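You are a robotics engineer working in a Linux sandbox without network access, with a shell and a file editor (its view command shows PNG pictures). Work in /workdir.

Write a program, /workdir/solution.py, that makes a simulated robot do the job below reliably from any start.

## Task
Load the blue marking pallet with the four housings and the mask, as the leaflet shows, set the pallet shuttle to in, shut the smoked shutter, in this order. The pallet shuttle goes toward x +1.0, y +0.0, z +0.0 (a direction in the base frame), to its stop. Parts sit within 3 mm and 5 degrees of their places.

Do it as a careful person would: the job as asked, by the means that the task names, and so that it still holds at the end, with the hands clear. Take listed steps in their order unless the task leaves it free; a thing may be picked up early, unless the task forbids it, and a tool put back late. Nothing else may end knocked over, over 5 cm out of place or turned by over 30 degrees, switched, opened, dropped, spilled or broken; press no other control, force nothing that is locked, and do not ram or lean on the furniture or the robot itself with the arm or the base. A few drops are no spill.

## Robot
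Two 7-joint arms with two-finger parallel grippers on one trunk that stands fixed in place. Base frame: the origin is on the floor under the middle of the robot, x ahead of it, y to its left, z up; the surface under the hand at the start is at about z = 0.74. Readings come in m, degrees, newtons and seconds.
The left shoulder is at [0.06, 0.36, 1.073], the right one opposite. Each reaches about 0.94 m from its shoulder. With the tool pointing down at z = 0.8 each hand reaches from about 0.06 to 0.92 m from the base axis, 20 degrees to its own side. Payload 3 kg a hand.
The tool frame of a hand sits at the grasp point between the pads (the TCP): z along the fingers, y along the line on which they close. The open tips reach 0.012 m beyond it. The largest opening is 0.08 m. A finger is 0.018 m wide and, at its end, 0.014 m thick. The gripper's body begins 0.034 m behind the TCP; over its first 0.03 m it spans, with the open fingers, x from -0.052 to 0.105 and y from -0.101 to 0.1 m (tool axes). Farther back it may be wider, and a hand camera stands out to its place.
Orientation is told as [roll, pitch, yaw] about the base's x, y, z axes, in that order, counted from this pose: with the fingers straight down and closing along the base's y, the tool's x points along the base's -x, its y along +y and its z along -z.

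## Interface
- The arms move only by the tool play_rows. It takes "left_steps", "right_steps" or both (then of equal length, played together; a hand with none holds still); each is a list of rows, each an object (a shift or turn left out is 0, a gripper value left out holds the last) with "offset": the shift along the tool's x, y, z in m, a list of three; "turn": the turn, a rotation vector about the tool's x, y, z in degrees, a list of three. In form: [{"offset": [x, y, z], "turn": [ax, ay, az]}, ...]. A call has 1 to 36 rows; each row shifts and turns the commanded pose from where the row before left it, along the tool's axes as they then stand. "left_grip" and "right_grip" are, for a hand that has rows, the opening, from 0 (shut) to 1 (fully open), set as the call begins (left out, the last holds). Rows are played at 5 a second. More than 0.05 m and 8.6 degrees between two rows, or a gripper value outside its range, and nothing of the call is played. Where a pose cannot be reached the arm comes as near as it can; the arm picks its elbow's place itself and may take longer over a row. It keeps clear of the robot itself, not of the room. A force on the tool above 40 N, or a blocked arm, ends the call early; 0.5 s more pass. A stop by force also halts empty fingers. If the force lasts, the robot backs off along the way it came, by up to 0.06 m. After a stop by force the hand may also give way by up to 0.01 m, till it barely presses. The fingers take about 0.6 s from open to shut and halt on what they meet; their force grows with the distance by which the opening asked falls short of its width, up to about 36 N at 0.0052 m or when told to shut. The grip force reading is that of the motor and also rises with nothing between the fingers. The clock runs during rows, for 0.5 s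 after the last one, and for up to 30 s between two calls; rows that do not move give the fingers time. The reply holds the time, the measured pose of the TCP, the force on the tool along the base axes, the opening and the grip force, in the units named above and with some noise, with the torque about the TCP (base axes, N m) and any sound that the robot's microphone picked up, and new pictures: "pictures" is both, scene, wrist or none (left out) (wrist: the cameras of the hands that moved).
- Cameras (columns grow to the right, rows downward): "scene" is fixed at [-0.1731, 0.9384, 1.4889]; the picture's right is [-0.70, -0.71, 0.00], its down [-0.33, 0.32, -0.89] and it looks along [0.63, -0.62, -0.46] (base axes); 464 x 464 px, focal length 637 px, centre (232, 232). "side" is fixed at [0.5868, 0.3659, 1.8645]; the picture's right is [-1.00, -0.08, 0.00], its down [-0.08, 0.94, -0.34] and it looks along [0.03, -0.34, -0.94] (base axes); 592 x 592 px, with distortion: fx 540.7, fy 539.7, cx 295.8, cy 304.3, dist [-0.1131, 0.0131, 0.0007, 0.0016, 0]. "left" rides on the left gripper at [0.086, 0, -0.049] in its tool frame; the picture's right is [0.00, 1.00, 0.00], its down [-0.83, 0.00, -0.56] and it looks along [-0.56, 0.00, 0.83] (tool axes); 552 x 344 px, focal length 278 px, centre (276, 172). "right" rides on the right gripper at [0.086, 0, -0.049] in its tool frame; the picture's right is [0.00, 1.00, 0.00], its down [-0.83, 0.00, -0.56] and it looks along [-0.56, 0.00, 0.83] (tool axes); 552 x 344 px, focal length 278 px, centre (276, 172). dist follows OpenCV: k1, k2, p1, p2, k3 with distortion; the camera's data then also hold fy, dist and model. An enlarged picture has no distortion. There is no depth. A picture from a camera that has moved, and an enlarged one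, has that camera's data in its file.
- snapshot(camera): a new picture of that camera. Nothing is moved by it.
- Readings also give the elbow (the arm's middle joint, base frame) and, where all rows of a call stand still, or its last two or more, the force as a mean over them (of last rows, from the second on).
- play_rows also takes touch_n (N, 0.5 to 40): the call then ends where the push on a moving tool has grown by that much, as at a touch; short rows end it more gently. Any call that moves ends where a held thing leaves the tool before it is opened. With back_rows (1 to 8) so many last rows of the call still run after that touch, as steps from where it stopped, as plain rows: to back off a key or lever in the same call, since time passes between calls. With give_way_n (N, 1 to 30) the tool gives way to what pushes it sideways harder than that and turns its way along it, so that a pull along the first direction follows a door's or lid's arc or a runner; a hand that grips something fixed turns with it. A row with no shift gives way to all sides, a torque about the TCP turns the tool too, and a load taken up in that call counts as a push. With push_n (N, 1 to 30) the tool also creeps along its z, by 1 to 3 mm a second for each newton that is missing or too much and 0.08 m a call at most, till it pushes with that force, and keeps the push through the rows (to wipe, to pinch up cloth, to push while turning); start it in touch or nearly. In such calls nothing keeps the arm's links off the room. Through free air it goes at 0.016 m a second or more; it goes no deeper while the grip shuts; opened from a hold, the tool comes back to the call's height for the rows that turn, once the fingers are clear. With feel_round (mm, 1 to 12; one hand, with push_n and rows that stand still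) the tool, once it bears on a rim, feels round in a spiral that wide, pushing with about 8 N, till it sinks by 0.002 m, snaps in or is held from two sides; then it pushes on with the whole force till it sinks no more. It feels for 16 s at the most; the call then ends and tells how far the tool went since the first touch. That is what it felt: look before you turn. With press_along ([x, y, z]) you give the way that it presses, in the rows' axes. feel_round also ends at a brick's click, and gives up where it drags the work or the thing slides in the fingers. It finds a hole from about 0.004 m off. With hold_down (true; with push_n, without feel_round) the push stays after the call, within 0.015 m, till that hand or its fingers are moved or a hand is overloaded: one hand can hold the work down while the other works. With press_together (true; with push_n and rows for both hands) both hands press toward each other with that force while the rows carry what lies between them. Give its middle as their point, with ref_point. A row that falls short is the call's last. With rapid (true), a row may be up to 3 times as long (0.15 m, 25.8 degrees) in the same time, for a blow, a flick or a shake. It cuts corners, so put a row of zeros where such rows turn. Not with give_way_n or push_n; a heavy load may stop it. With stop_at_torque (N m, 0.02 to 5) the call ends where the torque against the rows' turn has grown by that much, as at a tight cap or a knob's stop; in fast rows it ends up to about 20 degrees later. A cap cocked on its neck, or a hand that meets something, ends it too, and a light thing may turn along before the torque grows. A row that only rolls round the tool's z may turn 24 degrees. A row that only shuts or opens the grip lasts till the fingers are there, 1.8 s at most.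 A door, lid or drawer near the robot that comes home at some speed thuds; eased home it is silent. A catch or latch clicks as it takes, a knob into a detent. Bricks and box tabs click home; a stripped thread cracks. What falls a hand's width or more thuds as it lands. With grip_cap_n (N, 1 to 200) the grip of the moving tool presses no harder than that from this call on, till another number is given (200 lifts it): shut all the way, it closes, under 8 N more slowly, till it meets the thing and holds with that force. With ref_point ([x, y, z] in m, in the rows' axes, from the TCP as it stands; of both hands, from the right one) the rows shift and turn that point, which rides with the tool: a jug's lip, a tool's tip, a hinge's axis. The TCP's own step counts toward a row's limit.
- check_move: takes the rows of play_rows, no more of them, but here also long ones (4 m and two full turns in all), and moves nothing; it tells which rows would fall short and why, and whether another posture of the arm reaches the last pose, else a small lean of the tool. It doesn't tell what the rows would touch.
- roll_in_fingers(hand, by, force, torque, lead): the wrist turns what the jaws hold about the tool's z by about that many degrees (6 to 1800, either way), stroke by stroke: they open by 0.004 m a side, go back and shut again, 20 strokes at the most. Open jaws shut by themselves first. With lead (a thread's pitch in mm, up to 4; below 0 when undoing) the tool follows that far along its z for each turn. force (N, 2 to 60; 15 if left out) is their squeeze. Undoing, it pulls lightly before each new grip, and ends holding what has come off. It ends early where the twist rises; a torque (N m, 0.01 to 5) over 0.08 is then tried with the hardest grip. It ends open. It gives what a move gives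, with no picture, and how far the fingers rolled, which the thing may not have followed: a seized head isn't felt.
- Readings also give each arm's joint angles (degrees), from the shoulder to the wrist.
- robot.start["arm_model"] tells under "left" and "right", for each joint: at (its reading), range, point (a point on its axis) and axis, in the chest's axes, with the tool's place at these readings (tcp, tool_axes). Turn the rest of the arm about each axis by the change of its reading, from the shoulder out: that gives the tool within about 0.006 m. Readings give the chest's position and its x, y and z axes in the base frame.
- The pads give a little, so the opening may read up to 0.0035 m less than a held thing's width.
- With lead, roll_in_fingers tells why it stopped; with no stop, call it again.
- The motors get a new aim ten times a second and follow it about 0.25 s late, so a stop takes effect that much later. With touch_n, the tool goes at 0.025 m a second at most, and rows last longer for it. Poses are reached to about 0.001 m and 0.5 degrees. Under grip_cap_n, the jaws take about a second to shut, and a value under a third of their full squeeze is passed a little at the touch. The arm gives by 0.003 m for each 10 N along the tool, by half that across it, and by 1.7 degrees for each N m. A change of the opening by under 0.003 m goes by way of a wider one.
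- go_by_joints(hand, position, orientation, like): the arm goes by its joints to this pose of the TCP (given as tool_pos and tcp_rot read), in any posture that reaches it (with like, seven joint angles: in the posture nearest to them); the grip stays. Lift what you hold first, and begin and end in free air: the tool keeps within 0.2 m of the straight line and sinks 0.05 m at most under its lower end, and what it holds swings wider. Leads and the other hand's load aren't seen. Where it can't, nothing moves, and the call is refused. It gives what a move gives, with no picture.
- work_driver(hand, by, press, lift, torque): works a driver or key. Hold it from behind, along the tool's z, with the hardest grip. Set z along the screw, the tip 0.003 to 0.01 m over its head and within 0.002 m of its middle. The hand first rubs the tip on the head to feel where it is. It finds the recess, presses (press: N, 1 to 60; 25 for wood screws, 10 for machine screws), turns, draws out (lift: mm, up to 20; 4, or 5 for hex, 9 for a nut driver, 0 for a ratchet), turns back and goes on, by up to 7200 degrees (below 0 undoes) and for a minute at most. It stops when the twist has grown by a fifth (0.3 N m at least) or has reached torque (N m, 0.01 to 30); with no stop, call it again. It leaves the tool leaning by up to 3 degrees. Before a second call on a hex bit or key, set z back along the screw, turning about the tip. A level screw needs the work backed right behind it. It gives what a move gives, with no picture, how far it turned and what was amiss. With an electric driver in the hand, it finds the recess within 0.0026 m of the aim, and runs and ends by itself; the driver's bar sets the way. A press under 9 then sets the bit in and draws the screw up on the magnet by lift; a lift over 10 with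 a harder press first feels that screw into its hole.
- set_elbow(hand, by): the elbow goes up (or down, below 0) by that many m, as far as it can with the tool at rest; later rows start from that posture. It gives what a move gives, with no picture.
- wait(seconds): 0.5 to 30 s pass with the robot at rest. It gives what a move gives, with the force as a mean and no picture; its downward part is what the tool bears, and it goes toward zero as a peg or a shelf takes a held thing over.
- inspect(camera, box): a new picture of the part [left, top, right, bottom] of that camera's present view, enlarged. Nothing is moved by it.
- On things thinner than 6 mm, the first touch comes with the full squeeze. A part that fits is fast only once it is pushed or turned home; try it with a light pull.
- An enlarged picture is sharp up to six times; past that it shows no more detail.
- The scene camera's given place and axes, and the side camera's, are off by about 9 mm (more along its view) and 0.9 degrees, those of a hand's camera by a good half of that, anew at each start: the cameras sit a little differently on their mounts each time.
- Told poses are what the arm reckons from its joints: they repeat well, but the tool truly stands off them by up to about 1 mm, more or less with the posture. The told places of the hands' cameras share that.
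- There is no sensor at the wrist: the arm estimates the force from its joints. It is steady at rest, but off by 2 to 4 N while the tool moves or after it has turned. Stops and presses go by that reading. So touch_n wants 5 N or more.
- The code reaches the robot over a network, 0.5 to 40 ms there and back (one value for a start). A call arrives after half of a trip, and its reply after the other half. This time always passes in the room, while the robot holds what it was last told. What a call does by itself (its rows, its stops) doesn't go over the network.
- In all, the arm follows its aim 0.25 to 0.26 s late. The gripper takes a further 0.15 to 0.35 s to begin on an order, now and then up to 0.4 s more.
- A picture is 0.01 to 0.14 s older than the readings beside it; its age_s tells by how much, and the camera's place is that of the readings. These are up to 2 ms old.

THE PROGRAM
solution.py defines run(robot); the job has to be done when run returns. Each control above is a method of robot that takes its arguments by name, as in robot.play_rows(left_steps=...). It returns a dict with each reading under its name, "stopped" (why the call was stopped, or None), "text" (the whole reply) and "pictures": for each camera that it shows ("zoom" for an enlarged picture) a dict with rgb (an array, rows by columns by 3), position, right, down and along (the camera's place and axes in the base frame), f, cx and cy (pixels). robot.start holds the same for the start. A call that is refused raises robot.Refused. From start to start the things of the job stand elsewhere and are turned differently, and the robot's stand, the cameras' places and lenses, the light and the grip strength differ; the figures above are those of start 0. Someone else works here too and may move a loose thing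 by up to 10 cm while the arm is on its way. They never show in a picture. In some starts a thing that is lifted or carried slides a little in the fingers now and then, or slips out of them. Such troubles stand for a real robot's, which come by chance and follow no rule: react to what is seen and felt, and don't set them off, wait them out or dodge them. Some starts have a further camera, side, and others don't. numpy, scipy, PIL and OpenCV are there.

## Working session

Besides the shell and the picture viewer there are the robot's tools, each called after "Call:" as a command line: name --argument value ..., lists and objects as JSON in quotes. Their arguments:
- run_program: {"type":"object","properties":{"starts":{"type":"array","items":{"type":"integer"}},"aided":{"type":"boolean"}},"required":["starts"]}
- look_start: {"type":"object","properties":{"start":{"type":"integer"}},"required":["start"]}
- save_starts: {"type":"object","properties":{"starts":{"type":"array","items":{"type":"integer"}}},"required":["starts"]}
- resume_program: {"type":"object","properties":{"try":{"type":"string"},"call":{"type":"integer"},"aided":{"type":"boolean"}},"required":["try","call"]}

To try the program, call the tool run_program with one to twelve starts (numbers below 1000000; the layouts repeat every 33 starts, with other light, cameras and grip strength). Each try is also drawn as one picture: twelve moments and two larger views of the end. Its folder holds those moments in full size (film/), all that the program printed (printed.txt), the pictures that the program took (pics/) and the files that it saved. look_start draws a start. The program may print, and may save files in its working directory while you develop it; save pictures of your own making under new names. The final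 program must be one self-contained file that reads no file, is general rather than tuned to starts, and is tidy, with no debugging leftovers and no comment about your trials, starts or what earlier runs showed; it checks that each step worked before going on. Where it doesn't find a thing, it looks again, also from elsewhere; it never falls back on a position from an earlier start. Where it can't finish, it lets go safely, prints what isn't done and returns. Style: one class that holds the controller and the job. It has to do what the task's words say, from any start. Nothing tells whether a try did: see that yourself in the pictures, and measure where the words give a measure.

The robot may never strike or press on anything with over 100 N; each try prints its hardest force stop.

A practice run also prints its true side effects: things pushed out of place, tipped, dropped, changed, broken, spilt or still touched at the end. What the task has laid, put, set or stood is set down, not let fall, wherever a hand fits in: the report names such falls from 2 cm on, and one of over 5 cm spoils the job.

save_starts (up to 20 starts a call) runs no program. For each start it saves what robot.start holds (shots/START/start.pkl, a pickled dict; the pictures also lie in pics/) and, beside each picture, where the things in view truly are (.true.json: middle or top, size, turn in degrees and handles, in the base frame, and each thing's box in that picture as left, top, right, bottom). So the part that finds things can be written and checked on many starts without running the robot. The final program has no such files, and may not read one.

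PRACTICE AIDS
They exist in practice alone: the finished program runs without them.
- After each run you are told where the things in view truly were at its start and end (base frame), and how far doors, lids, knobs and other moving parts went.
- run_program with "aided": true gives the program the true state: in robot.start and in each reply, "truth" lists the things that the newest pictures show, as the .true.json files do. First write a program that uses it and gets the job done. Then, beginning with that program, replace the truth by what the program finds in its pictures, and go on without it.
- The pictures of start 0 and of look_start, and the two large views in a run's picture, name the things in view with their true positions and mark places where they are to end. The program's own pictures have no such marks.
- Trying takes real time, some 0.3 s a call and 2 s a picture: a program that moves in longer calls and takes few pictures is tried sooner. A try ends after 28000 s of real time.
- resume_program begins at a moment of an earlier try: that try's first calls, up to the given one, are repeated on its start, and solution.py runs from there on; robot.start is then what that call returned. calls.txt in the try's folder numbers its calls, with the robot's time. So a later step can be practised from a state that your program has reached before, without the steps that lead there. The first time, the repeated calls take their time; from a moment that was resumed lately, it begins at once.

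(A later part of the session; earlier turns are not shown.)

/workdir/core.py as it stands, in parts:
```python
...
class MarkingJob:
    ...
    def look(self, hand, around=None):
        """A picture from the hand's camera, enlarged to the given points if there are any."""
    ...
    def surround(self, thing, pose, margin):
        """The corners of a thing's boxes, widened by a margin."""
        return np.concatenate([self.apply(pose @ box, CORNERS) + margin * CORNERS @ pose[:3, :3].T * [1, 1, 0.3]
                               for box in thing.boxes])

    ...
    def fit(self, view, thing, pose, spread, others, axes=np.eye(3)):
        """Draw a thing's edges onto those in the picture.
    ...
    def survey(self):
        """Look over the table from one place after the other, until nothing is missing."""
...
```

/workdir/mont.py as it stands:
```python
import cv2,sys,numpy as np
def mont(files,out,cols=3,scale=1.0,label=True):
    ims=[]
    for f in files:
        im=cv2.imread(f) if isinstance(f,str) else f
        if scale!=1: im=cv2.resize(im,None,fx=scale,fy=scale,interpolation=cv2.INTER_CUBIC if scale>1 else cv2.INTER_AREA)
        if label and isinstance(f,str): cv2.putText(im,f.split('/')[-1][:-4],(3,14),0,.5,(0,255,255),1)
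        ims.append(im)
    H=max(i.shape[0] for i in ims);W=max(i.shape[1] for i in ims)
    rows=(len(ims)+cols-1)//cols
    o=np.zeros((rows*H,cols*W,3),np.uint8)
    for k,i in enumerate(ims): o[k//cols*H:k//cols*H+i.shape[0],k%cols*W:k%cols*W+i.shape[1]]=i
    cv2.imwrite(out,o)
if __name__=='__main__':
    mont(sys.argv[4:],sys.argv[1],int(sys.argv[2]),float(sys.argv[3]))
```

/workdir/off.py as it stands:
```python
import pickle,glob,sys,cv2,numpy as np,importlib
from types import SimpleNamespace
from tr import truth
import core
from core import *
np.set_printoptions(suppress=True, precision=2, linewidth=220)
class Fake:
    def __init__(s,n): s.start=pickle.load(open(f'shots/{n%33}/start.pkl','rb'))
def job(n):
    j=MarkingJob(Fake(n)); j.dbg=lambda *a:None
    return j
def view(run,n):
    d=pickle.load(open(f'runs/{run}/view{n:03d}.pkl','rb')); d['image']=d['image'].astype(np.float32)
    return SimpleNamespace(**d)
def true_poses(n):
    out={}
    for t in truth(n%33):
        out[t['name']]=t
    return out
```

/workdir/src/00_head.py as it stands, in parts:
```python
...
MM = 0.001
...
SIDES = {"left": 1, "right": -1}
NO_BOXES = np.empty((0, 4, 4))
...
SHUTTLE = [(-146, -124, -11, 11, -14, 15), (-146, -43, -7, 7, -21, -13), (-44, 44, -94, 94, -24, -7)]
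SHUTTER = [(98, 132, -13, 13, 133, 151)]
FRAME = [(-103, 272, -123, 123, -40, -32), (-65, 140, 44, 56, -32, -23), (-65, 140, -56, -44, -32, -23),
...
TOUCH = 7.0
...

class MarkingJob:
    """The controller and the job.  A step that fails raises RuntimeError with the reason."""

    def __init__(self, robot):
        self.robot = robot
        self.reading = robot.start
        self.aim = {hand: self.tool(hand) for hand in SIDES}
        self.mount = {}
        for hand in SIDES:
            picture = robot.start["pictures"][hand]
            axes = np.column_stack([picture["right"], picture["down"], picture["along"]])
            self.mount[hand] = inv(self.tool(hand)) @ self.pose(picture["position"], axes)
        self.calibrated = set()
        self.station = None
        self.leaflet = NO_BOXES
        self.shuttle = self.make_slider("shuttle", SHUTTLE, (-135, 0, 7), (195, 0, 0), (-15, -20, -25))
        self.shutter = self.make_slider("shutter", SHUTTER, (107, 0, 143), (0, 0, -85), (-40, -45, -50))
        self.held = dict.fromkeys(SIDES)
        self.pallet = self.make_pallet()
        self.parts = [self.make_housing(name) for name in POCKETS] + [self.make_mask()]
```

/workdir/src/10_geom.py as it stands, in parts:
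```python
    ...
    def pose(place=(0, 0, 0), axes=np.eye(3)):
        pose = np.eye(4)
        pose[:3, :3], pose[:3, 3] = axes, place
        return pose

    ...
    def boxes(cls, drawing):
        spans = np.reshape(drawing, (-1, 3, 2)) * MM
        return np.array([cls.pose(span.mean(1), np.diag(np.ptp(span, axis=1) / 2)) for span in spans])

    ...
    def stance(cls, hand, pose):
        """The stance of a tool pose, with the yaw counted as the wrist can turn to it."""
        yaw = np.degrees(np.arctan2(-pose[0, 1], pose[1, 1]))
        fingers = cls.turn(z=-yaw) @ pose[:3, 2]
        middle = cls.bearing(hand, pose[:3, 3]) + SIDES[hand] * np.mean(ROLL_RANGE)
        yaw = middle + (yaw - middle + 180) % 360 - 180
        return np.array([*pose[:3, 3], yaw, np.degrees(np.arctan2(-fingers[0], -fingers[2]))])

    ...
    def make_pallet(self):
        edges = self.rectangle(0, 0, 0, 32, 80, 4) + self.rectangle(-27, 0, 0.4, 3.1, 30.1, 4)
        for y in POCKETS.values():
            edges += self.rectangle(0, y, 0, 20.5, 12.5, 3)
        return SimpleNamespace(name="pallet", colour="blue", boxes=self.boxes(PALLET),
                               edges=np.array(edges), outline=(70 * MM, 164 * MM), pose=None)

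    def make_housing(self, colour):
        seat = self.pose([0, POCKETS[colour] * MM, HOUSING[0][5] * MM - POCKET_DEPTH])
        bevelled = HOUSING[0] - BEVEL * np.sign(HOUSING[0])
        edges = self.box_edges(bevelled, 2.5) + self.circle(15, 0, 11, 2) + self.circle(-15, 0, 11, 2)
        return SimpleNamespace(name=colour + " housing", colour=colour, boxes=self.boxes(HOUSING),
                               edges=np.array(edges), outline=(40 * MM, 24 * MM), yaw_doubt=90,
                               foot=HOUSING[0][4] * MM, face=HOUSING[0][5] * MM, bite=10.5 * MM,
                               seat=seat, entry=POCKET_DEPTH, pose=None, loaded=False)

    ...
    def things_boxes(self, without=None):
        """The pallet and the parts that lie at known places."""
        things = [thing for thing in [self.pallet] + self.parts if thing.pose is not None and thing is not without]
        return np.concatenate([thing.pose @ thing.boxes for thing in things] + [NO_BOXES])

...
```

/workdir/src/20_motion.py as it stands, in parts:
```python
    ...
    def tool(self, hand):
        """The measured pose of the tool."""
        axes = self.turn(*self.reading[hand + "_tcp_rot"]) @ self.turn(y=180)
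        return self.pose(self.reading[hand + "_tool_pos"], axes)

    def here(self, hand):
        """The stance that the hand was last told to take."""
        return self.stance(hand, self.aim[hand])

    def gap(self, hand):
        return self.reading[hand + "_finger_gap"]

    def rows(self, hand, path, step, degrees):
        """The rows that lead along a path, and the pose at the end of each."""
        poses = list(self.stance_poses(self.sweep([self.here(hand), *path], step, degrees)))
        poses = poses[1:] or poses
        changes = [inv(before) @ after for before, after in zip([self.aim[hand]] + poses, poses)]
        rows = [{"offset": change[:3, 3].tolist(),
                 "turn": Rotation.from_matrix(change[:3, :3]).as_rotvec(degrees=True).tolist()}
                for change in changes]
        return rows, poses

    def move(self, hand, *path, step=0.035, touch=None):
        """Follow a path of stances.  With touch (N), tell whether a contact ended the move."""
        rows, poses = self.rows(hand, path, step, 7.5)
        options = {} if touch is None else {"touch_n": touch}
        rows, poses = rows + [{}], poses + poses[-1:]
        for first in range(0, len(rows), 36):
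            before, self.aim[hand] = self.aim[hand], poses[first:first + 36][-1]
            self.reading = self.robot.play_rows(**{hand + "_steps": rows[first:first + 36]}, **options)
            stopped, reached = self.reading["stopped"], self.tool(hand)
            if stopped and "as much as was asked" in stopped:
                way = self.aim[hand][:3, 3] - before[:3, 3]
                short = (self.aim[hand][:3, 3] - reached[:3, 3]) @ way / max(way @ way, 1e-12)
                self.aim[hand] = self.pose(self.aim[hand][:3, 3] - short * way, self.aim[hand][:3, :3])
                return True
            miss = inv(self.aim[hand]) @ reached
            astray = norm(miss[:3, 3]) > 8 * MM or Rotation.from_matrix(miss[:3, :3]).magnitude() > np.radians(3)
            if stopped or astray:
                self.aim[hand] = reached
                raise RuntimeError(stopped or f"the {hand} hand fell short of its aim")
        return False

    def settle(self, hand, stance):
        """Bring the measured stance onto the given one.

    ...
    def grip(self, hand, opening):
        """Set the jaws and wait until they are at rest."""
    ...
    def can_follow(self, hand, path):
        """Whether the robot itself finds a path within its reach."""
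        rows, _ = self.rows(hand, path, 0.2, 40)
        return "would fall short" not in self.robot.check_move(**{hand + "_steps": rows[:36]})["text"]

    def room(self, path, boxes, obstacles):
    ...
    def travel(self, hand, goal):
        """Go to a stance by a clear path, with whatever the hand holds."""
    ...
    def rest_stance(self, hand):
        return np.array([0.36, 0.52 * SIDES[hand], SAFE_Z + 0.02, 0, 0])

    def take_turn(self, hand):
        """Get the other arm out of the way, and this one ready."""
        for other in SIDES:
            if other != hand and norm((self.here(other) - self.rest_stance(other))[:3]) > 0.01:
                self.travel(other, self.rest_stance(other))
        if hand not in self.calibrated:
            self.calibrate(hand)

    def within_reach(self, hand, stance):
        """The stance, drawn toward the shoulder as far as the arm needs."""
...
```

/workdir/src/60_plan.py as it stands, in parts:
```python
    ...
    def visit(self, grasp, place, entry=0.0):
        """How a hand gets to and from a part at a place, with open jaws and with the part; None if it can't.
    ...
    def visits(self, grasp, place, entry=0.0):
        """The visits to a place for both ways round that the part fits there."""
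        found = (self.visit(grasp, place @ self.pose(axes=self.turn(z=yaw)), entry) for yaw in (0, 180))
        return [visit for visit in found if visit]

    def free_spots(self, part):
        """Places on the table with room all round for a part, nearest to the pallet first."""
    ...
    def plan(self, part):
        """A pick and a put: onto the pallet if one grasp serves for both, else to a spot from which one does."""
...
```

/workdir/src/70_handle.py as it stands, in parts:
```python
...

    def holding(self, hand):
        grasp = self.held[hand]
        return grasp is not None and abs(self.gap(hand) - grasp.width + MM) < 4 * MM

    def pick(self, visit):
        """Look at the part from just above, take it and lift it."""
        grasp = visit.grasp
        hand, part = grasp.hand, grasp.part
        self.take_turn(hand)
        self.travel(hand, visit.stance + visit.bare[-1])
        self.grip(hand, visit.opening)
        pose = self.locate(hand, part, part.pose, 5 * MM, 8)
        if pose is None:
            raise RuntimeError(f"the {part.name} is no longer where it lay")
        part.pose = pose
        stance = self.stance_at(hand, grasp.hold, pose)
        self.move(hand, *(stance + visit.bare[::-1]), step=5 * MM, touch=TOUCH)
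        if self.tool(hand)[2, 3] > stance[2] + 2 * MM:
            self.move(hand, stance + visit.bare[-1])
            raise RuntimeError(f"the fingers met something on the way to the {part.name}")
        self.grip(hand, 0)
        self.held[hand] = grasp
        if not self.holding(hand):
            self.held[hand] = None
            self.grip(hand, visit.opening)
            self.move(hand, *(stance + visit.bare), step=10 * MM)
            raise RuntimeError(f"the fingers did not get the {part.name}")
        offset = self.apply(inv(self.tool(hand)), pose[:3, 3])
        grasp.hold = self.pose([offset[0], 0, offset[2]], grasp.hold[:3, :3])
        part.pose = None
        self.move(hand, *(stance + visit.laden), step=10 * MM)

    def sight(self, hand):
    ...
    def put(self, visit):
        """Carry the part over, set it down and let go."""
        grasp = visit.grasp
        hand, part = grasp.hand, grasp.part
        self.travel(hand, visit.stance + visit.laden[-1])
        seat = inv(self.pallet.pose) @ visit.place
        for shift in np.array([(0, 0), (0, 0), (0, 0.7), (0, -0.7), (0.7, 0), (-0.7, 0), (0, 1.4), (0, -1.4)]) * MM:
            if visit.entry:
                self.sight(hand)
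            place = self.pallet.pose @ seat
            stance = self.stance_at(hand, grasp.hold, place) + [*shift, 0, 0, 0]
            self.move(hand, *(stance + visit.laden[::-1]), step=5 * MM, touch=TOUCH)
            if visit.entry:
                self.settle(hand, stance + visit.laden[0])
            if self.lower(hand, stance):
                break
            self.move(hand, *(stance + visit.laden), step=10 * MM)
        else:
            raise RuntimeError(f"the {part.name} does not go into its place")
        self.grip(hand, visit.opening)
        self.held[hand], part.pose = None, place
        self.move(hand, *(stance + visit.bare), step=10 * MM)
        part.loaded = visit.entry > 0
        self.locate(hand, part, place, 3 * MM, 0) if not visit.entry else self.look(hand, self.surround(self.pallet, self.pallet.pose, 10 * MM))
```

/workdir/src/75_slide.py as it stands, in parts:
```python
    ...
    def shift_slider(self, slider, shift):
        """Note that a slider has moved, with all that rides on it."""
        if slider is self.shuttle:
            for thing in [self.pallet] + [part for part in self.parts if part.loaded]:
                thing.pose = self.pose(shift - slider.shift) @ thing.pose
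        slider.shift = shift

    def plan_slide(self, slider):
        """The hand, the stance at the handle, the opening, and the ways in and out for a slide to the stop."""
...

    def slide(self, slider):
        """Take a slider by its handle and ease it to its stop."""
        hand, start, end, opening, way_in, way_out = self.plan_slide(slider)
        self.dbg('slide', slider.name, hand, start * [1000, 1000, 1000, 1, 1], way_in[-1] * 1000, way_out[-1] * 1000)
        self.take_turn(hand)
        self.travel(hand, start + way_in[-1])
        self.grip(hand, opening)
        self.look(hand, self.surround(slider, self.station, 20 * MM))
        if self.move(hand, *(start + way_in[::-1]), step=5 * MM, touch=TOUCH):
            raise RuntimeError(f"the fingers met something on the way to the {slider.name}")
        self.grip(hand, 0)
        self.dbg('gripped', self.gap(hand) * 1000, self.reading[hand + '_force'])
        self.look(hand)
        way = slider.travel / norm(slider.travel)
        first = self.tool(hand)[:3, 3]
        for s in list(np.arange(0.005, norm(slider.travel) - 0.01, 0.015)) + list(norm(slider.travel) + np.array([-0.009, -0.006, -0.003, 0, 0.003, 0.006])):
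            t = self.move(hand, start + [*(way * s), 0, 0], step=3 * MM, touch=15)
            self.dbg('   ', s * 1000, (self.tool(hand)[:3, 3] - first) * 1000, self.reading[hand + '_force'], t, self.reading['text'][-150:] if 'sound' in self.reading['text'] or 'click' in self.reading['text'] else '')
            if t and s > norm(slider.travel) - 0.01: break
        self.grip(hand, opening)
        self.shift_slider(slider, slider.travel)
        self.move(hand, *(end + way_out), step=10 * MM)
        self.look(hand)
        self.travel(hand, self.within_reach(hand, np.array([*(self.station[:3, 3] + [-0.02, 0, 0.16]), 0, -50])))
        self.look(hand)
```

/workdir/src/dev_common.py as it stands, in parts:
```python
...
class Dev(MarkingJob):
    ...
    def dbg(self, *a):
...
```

```bash
cd /workdir && python3 ov.py 3 1 012_start21:$(ls runs/012_start21/view*.pkl | tail -9 | sed 's/.*view0*//; s/.pkl/r/' | paste -sd,)
```

```text
(no output)
```

View /workdir/v/a.png

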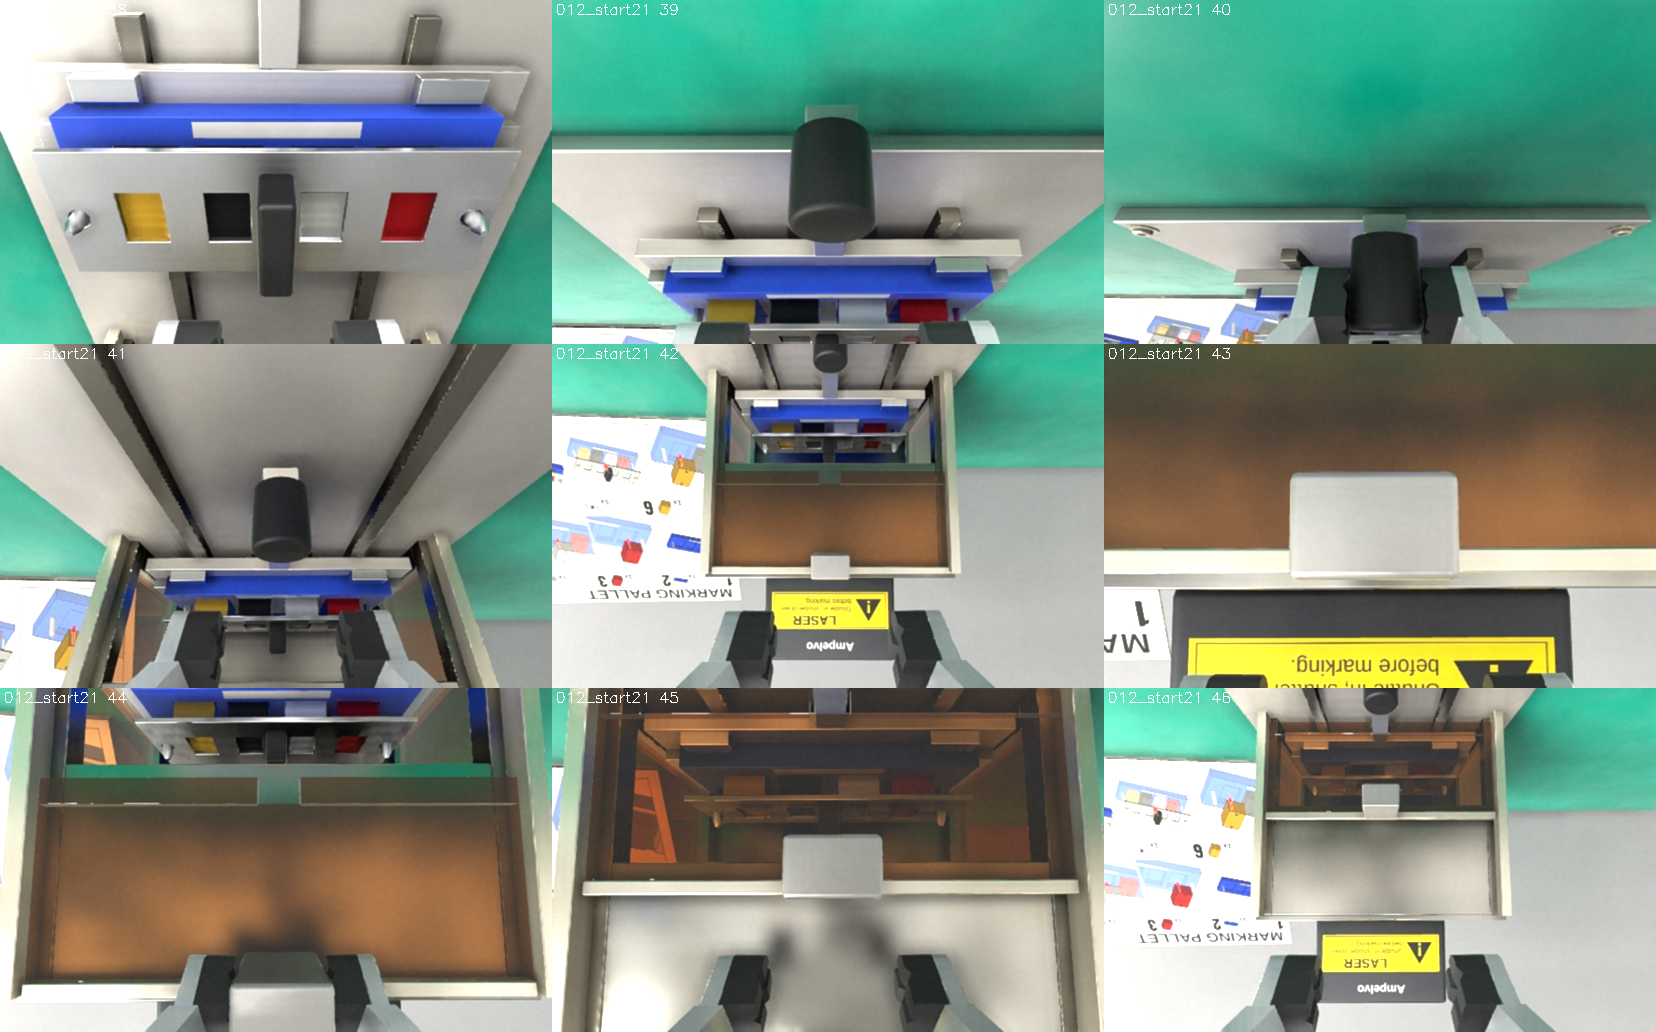

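```bash
cd /workdir && python3 - <<'EOF'
p='src/00_head.py'; s=open(p).read()
s=s.replace("SHUTTER = [(98, 132, -13, 13, 133, 151)]","SHUTTER = [(98, 132, -14, 14, 133, 151)]")
open(p,'w').write(s)
p='src/10_geom.py'; s=open(p).read()
s=s.replace(", pose=None, loaded=False)",", pose=None)")
open(p,'w').write(s)
p='src/20_motion.py'; s=open(p).read()
s=s.replace('''            if stopped or astray:
                self.aim[hand] = reached
                raise RuntimeError(stopped or f"the {hand} hand fell short of its aim")
''','''            if stopped or astray:
                self.aim[hand] = reached
            if self.held[hand] and not self.holding(hand):
                raise RuntimeError(f"the {self.held[hand].part.name} slipped out of the fingers")
            if stopped or astray:
                raise RuntimeError(stopped or f"the {hand} hand fell short of its aim")
''')
s=s.replace('''    def rows(self''','''    def holding(self, hand):
        """Whether the jaws stand as wide as what they have taken."""
        return self.held[hand] is not None and abs(self.gap(hand) - self.held[hand].width + MM) < 4 * MM

    def rows(self''')
s=s.replace('''        rows, _ = self.rows(hand, path, 0.2, 40)
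        return "would fall short" not in self.robot.check_move(**{hand + "_steps": rows[:36]})["text"]
''','''        self.take_turn(hand)
        rows, _ = self.rows(hand, path, 0.2, 40)
        text = self.robot.check_move(**{hand + "_steps": rows[:36]})["text"]
        if "would fall short" in text: self.dbg('CANNOT', hand, np.array(path) * [1000, 1000, 1000, 1, 1], text[:600])
        return "would fall short" not in text
''')
open(p,'w').write(s)
p='src/70_handle.py'; s=open(p).read()
a=s.index('    def holding('); b=s.index('    def pick(')
s=s[:a]+s[b:]
s=s.replace('''        part.pose = None
        self.move(hand, *(stance + visit.laden), step=10 * MM)''','''        part.pose = None
        self.dbg('picked', self.gap(hand) * 1000, self.tool(hand)[:3, 3] * 1000)
        self.move(hand, *(stance + visit.laden), step=10 * MM)''')
a=s.index('        part.loaded = visit')
s=s[:a]+'''        if visit.entry and not self.shows(hand, part, place, self.things_boxes(without=part)):
            raise RuntimeError(f"the {part.name} does not sit in its place")

    def shows(self, hand, thing, pose, others):
        """Whether the hand's camera shows a thing at a pose; if not, its pose is no longer known."""
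        view = self.look(hand, self.surround(thing, pose, 8 * MM))
        found, support = self.fit(view, thing, pose, [MM, MM, MM, 1, 1, 1], others)
        self.dbg('   shows', thing.name, (found[:3, 3] - pose[:3, 3]) * 1000, support)
        thing.pose = pose if support > 0.55 and self.near(found, pose) else None
        return thing.pose is not None

    @staticmethod
    def near(pose, other):
        """Whether two poses agree, with a half turn about the upright counting as none."""
        between = inv(other) @ pose
        return norm(between[:3, 3]) < 2.5 * MM and np.abs(between[:3, :3] - np.diag([between[0, 0]] * 2 + [1])).max() < 0.06

    def seated(self, part):
        return part.pose is not None and self.near(part.pose, self.pallet.pose @ part.seat)

    def recover(self):
        """After a mishap: leave nothing in the hands, and trust no place on the table."""
        for hand in SIDES:
            if self.holding(hand):
                self.put(self.plan_aside(self.held[hand]))
            self.held[hand] = None
        for part in self.parts:
            if not self.seated(part):
                part.pose = None
'''
open(p,'w').write(s)
p='src/60_plan.py'; s=open(p).read()
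s+='''
    def plan_aside(self, grasp):
        """A put on the table for a part that is in the hand."""
        for spot in self.free_spots(grasp.part):
            for put in self.visits(grasp, spot):
                if self.can_follow(grasp.hand, [put.stance + put.laden[-1], put.stance]):
                    return put
        raise RuntimeError(f"there is nowhere to set the {grasp.part.name} down")
'''
open(p,'w').write(s)
p='src/75_slide.py'; s=open(p).read()
s=s.replace("[part for part in self.parts if part.loaded]","[part for part in self.parts if self.seated(part)]")
a=s.index('    def slide(')
s=s[:a]+'''    def slide(self, slider):
        """Take a slider by its handle and ease it to its stop."""
        hand, start, end, opening, way_in, way_out = self.plan_slide(slider)
        self.travel(hand, start + way_in[-1])
        self.grip(hand, opening)
        if self.move(hand, *(start + way_in[::-1]), step=5 * MM, touch=TOUCH):
            self.move(hand, start + way_in[-1], step=10 * MM)
            raise RuntimeError(f"the fingers met something on the way to the {slider.name}")
        self.grip(hand, 0)
        way = np.pad(slider.travel / norm(slider.travel), (0, 2))
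        at_stop = False
        if abs(self.gap(hand) - 2 * slider.boxes[0, 1, 1]) < 4 * MM:
            if not self.move(hand, end - 6 * MM * way, step=5 * MM, touch=2 * TOUCH):
                at_stop = self.move(hand, end + 9 * MM * way, step=1.5 * MM, touch=1.5 * TOUCH)
        short = (end - self.stance(hand, self.tool(hand))) @ way
        self.dbg('slid', slider.name, hand, at_stop, short * 1000, self.gap(hand) * 1000, self.reading[hand + '_force'])
        self.grip(hand, opening)
        self.shift_slider(slider, slider.travel - short * way[:3])
        self.move(hand, *(self.here(hand) + way_out), step=10 * MM)
        if not at_stop or short > 2.5 * MM:
            raise RuntimeError(f"the {slider.name} has not come to its stop")
        self.travel(hand, self.within_reach(hand, np.array([*self.station[:3, 3], 0, 0]) + STATION_VIEW))
        if slider is self.shuttle:
            there = self.shows(hand, self.pallet, self.pallet.pose, self.things_boxes(without=self.pallet))
        else:
            there = self.shows(hand, slider, self.station @ self.pose(slider.shift), NO_BOXES)
        if not there:
            raise RuntimeError(f"the {slider.name} has not stayed at its stop")
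'''
open(p,'w').write(s)
p='src/00_head.py'; s=open(p).read()
s=s.replace("\n\nclass MarkingJob","STATION_VIEW = (-0.02, 0, 0.16, 0, -50)\n\n\nclass MarkingJob")
open(p,'w').write(s)
EOF
cat > src/80_job.py <<'EOF'

    # ------------------------------------------------------------------ the job

    def load(self, part):
        """Bring a part to its place on the pallet, taking up again after each mishap."""
        trouble = None
        for _ in range(10):
            try:
                self.survey()
                if part.pose is None:
                    break
                if not self.seated(part):
                    pick, put = self.plan(part)
                    self.dbg('plan', part.name, pick.grasp.hand, pick.stance * [1000, 1000, 1000, 1, 1], put.stance * [1000, 1000, 1000, 1, 1], put.entry)
                    self.pick(pick)
                    self.put(put)
                if self.seated(part):
                    return
            except RuntimeError as mishap:
                trouble = mishap
                self.dbg('TROUBLE', mishap, [self.tool(h)[:3, 3] * 1000 for h in SIDES if self.held[h]], self.station[:2, 3] * 1000)
                print(f"Taking up again: {mishap}.")
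                self.recover()
        raise RuntimeError(trouble if part.pose is not None else f"the {part.name} is nowhere to be seen")

    def do(self):
        steps = [("find the station", self.find_station)]
        steps += [(f"load the {part.name}", lambda part=part: self.load(part)) for part in self.parts]
        steps += [("set the shuttle to in", lambda: self.slide(self.shuttle)),
                  ("shut the shutter", lambda: self.slide(self.shutter))]
        try:
            while steps:
                steps[0][1]()
                steps.pop(0)
            print("Done: the pallet is loaded, the shuttle is in and the shutter is shut.")
        except (RuntimeError, self.robot.Refused) as trouble:
            print(f"Stopped: {trouble}. Not done: {', '.join(name for name, _ in steps)}.")
        for hand in SIDES:
            self.travel(hand, self.rest_stance(hand))
EOF
cat > src/dev_job.py <<'EOF'
def run(robot):
    j = Dev(robot)
    try:
        j.do()
    except Exception:
        traceback.print_exc()
    j.dbg('end', time.process_time())
EOF
./build.sh dev_job.py
```

```text
(no output)
```

Call:
run_program --starts '[23,33,34,35,39,41,43,45]'

```text
start 23: the program ran to its end; ended at 304 s after 182 calls; force stops 0; side effects: none; picture: runs/013_start23/film.png
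truly, at the start (base frame, m): sensor housing middle [0.823, 0.396, 0.751], turned -123.0 degrees; sensor housing middle [0.827, -0.165, 0.751], turned -29.0 degrees; sensor housing middle [0.774, 0.248, 0.751], turned -142.0 degrees; sensor housing middle [0.743, -0.158, 0.751], turned -156.0 degrees; marking mask middle [0.686, 0.26, 0.751], turned 87.0 degrees; pallet shuttle middle [0.773, 0.04, 0.763], slid to 0.0 (shut 0.0, open 0.195); smoked shutter middle [0.918, 0.04, 0.894], slid to 0.0846 (shut 0.0, open 0.085); marking pallet middle [0.785, 0.04, 0.785], turned -90.0 degrees
truly, at the end (base frame, m): sensor housing middle [0.981, 0.089, 0.782], turned 90.0 degrees; sensor housing middle [0.981, 0.057, 0.782], turned -90.0 degrees; sensor housing middle [0.98, 0.023, 0.782], turned -90.0 degrees; sensor housing middle [0.981, -0.007, 0.782], turned -90.0 degrees; marking mask middle [0.981, 0.04, 0.804], turned 90.0 degrees; pallet shuttle middle [0.968, 0.04, 0.763], slid to 0.195 (shut 0.0, open 0.195); smoked shutter middle [0.918, 0.04, 0.81], slid to -0.0 (shut 0.0, open 0.085)
truly, parts that move: pallet shuttle slides from 0 (shut) to 195 (open) mm: 0 at the start, 0 to 195 on the way, 195 at the end; smoked shutter slides from 0 (shut) to 85 (open) mm: 84.6 at the start, -0 to 84.7 on the way, -0 at the end
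Stopped: the shutter has not stayed at its stop. Not done: shut the shutter.
Traceback (most recent call last):
  File "solution.py", line 1057, in run
    j.do()
    ~~~~^^
  File "solution.py", line 1034, in do
    self.travel(hand, self.rest_stance(hand))
    ~~~~~~~~~~~^^^^^^^^^^^^^^^^^^^^^^^^^^^^^^
  File "solution.py", line 402, in travel
    self.move(hand, *path, step=0.025 if held else 0.035)
    ~~~~~~~~~^^^^^^^^^^^^^^^^^^^^^^^^^^^^^^^^^^^^^^^^^^^^
  File "solution.py", line 313, in move
    raise RuntimeError(stopped or f"the {hand} hand fell short of its aim")
RuntimeError: the left hand fell short of its aim

start 33: the program ran to its end; ended at 279 s after 169 calls; force stops 0; side effects: none; picture: runs/013_start33/film.png
truly, at the start (base frame, m): sensor housing middle [0.543, 0.35, 0.751], turned 58.0 degrees; sensor housing middle [0.622, -0.16, 0.751], turned 123.0 degrees; sensor housing middle [0.531, 0.217, 0.751], turned -84.0 degrees; sensor housing middle [0.725, -0.174, 0.751], turned -142.0 degrees; marking mask middle [0.86, 0.364, 0.751], turned 31.0 degrees; pallet shuttle middle [0.673, 0.09, 0.763], slid to 0.0 (shut 0.0, open 0.195); smoked shutter middle [0.818, 0.09, 0.894], slid to 0.0846 (shut 0.0, open 0.085); marking pallet middle [0.685, 0.09, 0.785], turned -90.0 degrees; leaflet middle [1.003, -0.261, 0.873], turned -87.0 degrees
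truly, at the end (base frame, m): sensor housing middle [0.88, 0.137, 0.782], turned 90.0 degrees; sensor housing middle [0.88, 0.107, 0.782], turned 90.0 degrees; sensor housing middle [0.88, 0.072, 0.782], turned -90.0 degrees; sensor housing middle [0.879, 0.042, 0.782], turned -90.0 degrees; marking mask middle [0.879, 0.089, 0.804], turned 90.0 degrees; pallet shuttle middle [0.868, 0.09, 0.763], slid to 0.195 (shut 0.0, open 0.195); smoked shutter middle [0.818, 0.09, 0.81], slid to -0.0 (shut 0.0, open 0.085)
truly, parts that move: pallet shuttle slides from 0 (shut) to 195 (open) mm: 0 at the start, 0 to 195 on the way, 195 at the end; smoked shutter slides from 0 (shut) to 85 (open) mm: 84.6 at the start, -0 to 84.6 on the way, -0 at the end
Done: the pallet is loaded, the shuttle is in and the shutter is shut.

start 34: the program ran to its end; ended at 416 s after 246 calls; force stops 0; side effects: none; picture: runs/013_start34/film.png
truly, at the start (base frame, m): sensor housing middle [0.618, 0.218, 0.751], turned -66.0 degrees; sensor housing middle [0.646, -0.139, 0.751], turned -9.0 degrees; sensor housing middle [0.581, 0.296, 0.751], turned 101.0 degrees; sensor housing middle [0.764, -0.243, 0.751], turned -152.0 degrees; marking mask middle [0.865, 0.281, 0.751], turned -154.0 degrees; pallet shuttle middle [0.673, 0.04, 0.763], slid to 0.0 (shut 0.0, open 0.195); smoked shutter middle [0.818, 0.04, 0.894], slid to 0.0846 (shut 0.0, open 0.085)
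truly, at the end (base frame, m): sensor housing middle [0.685, 0.088, 0.782], turned -90.0 degrees; sensor housing middle [0.686, 0.057, 0.782], turned -90.0 degrees; sensor housing middle [0.686, 0.023, 0.782], turned 90.0 degrees; sensor housing middle [0.685, -0.008, 0.782], turned -90.0 degrees; marking mask middle [0.865, 0.281, 0.751], turned -154.0 degrees; pallet shuttle middle [0.673, 0.04, 0.763], slid to 0.0002 (shut 0.0, open 0.195); smoked shutter middle [0.818, 0.04, 0.894], slid to 0.0846 (shut 0.0, open 0.085)
truly, parts that move: pallet shuttle slides from 0 (shut) to 195 (open) mm: 0 at the start, 0 to 0.2 on the way, 0.2 at the end; smoked shutter slides from 0 (shut) to 85 (open) mm: 84.6 at the start, 84.6 to 84.6 on the way, 84.6 at the end
Taking up again: the red housing is no longer where it lay.
Taking up again: the gold housing slipped out of the fingers.
Taking up again: the mask is no longer where it lay.
Taking up again: the mask is no longer where it lay.
Taking up again: the mask is no longer where it lay.
Taking up again: the mask is no longer where it lay.
Taking up again: the mask is no longer where it lay.
Taking up again: the mask is no longer where it lay.
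Taking up again: the mask is no longer where it lay.
Taking up again: the mask is no longer where it lay.
Taking up again: the mask is no longer where it lay.
Taking up again: the mask is no longer where it lay.
Stopped: the mask is nowhere to be seen. Not done: load the mask, set the shuttle to in, shut the shutter.

start 35: the program ran to its end; ended at 454 s after 280 calls; force stops 0; side effects: none; picture: runs/013_start35/film.png
truly, at the start (base frame, m): sensor housing middle [0.348, 0.22, 0.751], turned 111.0 degrees; sensor housing middle [0.436, -0.233, 0.751], turned 135.0 degrees; sensor housing middle [0.559, 0.395, 0.751], turned 165.0 degrees; sensor housing middle [0.46, -0.168, 0.751], turned 65.0 degrees; marking mask middle [0.651, 0.256, 0.751], turned -26.0 degrees; pallet shuttle middle [0.473, 0.04, 0.763], slid to 0.0 (shut 0.0, open 0.195); smoked shutter middle [0.618, 0.04, 0.894], slid to 0.0846 (shut 0.0, open 0.085); leaflet middle [0.833, -0.318, 0.873], turned -91.0 degrees; marking pallet middle [0.485, 0.04, 0.785], turned -90.0 degrees
truly, at the end (base frame, m): sensor housing middle [0.486, 0.089, 0.782], turned 90.0 degrees; sensor housing middle [0.486, 0.058, 0.782], turned 90.0 degrees; sensor housing middle [0.486, 0.024, 0.782], turned 90.0 degrees; sensor housing middle [0.486, -0.007, 0.782], turned 90.0 degrees; marking mask middle [0.651, 0.256, 0.751], turned -26.0 degrees; pallet shuttle middle [0.473, 0.04, 0.763], slid to 0.0001 (shut 0.0, open 0.195); smoked shutter middle [0.618, 0.04, 0.894], slid to 0.0846 (shut 0.0, open 0.085)
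truly, parts that move: pallet shuttle slides from 0 (shut) to 195 (open) mm: 0 at the start, 0 to 0.2 on the way, 0.1 at the end; smoked shutter slides from 0 (shut) to 85 (open) mm: 84.6 at the start, 84.6 to 84.6 on the way, 84.6 at the end
Taking up again: the right hand fell short of its aim.
Taking up again: the fingers met something on the way to the mask.
Taking up again: the fingers met something on the way to the mask.
Taking up again: the fingers met something on the way to the mask.
Taking up again: the fingers met something on the way to the mask.
Taking up again: the fingers met something on the way to the mask.
Taking up again: the fingers met something on the way to the mask.
Taking up again: the fingers met something on the way to the mask.
Taking up again: the fingers met something on the way to the mask.
Taking up again: the fingers met something on the way to the mask.
Taking up again: the fingers met something on the way to the mask.
Stopped: the mask is nowhere to be seen. Not done: load the mask, set the shuttle to in, shut the shutter.

start 39: the program ran to its end; ended at 278 s after 177 calls; force stops 0; side effects: none; picture: runs/013_start39/film.png
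truly, at the start (base frame, m): sensor housing middle [0.639, 0.282, 0.751], turned -43.0 degrees; sensor housing middle [0.475, -0.052, 0.751], turned 23.0 degrees; sensor housing middle [0.489, 0.074, 0.751], turned 135.0 degrees; sensor housing middle [0.606, -0.223, 0.751], turned -158.0 degrees; marking mask middle [0.711, 0.177, 0.751], turned -172.0 degrees; pallet shuttle middle [0.623, -0.01, 0.763], slid to 0.0 (shut 0.0, open 0.195); smoked shutter middle [0.768, -0.01, 0.894], slid to 0.0846 (shut 0.0, open 0.085); marking pallet middle [0.635, -0.01, 0.785], turned -90.0 degrees
truly, at the end (base frame, m): sensor housing middle [0.83, 0.038, 0.782], turned -90.0 degrees; sensor housing middle [0.83, 0.007, 0.782], turned -90.0 degrees; sensor housing middle [0.83, -0.027, 0.782], turned 90.0 degrees; sensor housing middle [0.829, -0.058, 0.782], turned -90.0 degrees; marking mask middle [0.829, -0.01, 0.804], turned -90.0 degrees; pallet shuttle middle [0.818, -0.01, 0.763], slid to 0.195 (shut 0.0, open 0.195); smoked shutter middle [0.768, -0.01, 0.81], slid to -0.0 (shut 0.0, open 0.085)
truly, parts that move: pallet shuttle slides from 0 (shut) to 195 (open) mm: 0 at the start, 0 to 195 on the way, 195 at the end; smoked shutter slides from 0 (shut) to 85 (open) mm: 84.6 at the start, -0 to 84.6 on the way, -0 at the end
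Taking up again: the gold housing is no longer where it lay.
Done: the pallet is loaded, the shuttle is in and the shutter is shut.

start 41: the program ran to its end; ended at 341 s after 210 calls; force stops 0; side effects: none; picture: runs/013_start41/film.png
truly, at the start (base frame, m): sensor housing middle [0.58, 0.164, 0.751], turned 152.0 degrees; sensor housing middle [0.718, 0.217, 0.751], turned 97.0 degrees; sensor housing middle [0.599, 0.311, 0.751], turned 27.0 degrees; sensor housing middle [0.608, -0.177, 0.751], turned -154.0 degrees; marking mask middle [0.862, 0.386, 0.751], turned 149.0 degrees; pallet shuttle middle [0.723, 0.04, 0.763], slid to 0.0 (shut 0.0, open 0.195); smoked shutter middle [0.868, 0.04, 0.894], slid to 0.0846 (shut 0.0, open 0.085); marking pallet middle [0.735, 0.04, 0.785], turned -90.0 degrees
truly, at the end (base frame, m): sensor housing middle [0.93, 0.089, 0.782], turned 90.0 degrees; sensor housing middle [0.93, 0.058, 0.782], turned 89.0 degrees; sensor housing middle [0.93, 0.024, 0.782], turned 90.0 degrees; sensor housing middle [0.93, -0.007, 0.782], turned -90.0 degrees; marking mask middle [0.93, 0.041, 0.804], turned 90.0 degrees; pallet shuttle middle [0.918, 0.04, 0.763], slid to 0.195 (shut 0.0, open 0.195); smoked shutter middle [0.868, 0.04, 0.81], slid to -0.0 (shut 0.0, open 0.085)
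truly, parts that move: pallet shuttle slides from 0 (shut) to 195 (open) mm: 0 at the start, 0 to 195 on the way, 195 at the end; smoked shutter slides from 0 (shut) to 85 (open) mm: 84.6 at the start, -0 to 84.6 on the way, -0 at the end
Taking up again: the gold housing slipped out of the fingers.
Taking up again: the mask slipped out of the fingers.
Done: the pallet is loaded, the shuttle is in and the shutter is shut.

start 43: the program ran to its end; ended at 300 s after 186 calls; force stops 0; side effects: none; picture: runs/013_start43/film.png
truly, at the start (base frame, m): sensor housing middle [0.714, 0.228, 0.751], turned -4.0 degrees; sensor housing middle [0.601, 0.041, 0.751], turned -94.0 degrees; sensor housing middle [0.792, 0.212, 0.751], turned 150.0 degrees; sensor housing middle [0.725, -0.197, 0.751], turned 13.0 degrees; marking mask middle [0.832, 0.323, 0.751], turned 20.0 degrees; pallet shuttle middle [0.723, -0.01, 0.763], slid to 0.0 (shut 0.0, open 0.195); smoked shutter middle [0.868, -0.01, 0.894], slid to 0.0846 (shut 0.0, open 0.085); marking pallet middle [0.735, -0.01, 0.785], turned -90.0 degrees
truly, at the end (base frame, m): sensor housing middle [0.93, 0.039, 0.782], turned -90.0 degrees; sensor housing middle [0.931, 0.008, 0.782], turned -90.0 degrees; sensor housing middle [0.93, -0.026, 0.782], turned 90.0 degrees; sensor housing middle [0.93, -0.058, 0.782], turned 90.0 degrees; marking mask middle [0.931, -0.01, 0.804], turned 90.0 degrees; pallet shuttle middle [0.918, -0.01, 0.763], slid to 0.1949 (shut 0.0, open 0.195); smoked shutter middle [0.868, -0.01, 0.81], slid to -0.0 (shut 0.0, open 0.085)
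truly, parts that move: pallet shuttle slides from 0 (shut) to 195 (open) mm: 0 at the start, 0 to 195 on the way, 194.9 at the end; smoked shutter slides from 0 (shut) to 85 (open) mm: 84.6 at the start, -0 to 84.6 on the way, -0 at the end
Taking up again: the red housing is no longer where it lay.
Stopped: the shutter has not come to its stop. Not done: shut the shutter.

start 45: the program ran to its end; ended at 364 s after 220 calls; force stops 0; side effects: none; picture: runs/013_start45/film.png
truly, at the start (base frame, m): sensor housing middle [0.635, 0.27, 0.751], turned 17.0 degrees; sensor housing middle [0.543, -0.15, 0.751], turned -123.0 degrees; sensor housing middle [0.84, 0.237, 0.751], turned 94.0 degrees; sensor housing middle [0.744, -0.152, 0.751], turned -10.0 degrees; marking mask middle [0.659, 0.42, 0.751], turned 150.0 degrees; pallet shuttle middle [0.673, 0.04, 0.763], slid to 0.0 (shut 0.0, open 0.195); smoked shutter middle [0.818, 0.04, 0.894], slid to 0.0846 (shut 0.0, open 0.085); marking pallet middle [0.685, 0.04, 0.785], turned -90.0 degrees
truly, at the end (base frame, m): sensor housing middle [0.685, 0.088, 0.782], turned 90.0 degrees; sensor housing middle [0.686, 0.058, 0.782], turned -90.0 degrees; sensor housing middle [0.686, 0.023, 0.782], turned 89.0 degrees; sensor housing middle [0.686, -0.008, 0.782], turned 90.0 degrees; marking mask middle [0.675, 0.237, 0.756], turned 118.0 degrees; pallet shuttle middle [0.673, 0.04, 0.763], slid to 0.0001 (shut 0.0, open 0.195); smoked shutter middle [0.818, 0.04, 0.894], slid to 0.0846 (shut 0.0, open 0.085)
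truly, parts that move: pallet shuttle slides from 0 (shut) to 195 (open) mm: 0 at the start, 0 to 0.2 on the way, 0.1 at the end; smoked shutter slides from 0 (shut) to 85 (open) mm: 84.6 at the start, 84.6 to 84.6 on the way, 84.6 at the end
Taking up again: the mask slipped out of the fingers.
Taking up again: no hand can bring the mask to its place.
Taking up again: no hand can bring the mask to its place.
Taking up again: no hand can bring the mask to its place.
Taking up again: no hand can bring the mask to its place.
Taking up again: the right hand fell short of its aim.
Taking up again: no hand can bring the mask to its place.
Taking up again: no hand can bring the mask to its place.
Taking up again: no hand can bring the mask to its place.
Taking up again: no hand can bring the mask to its place.
Stopped: the mask is nowhere to be seen. Not done: load the mask, set the shuttle to in, shut the shutter.
```

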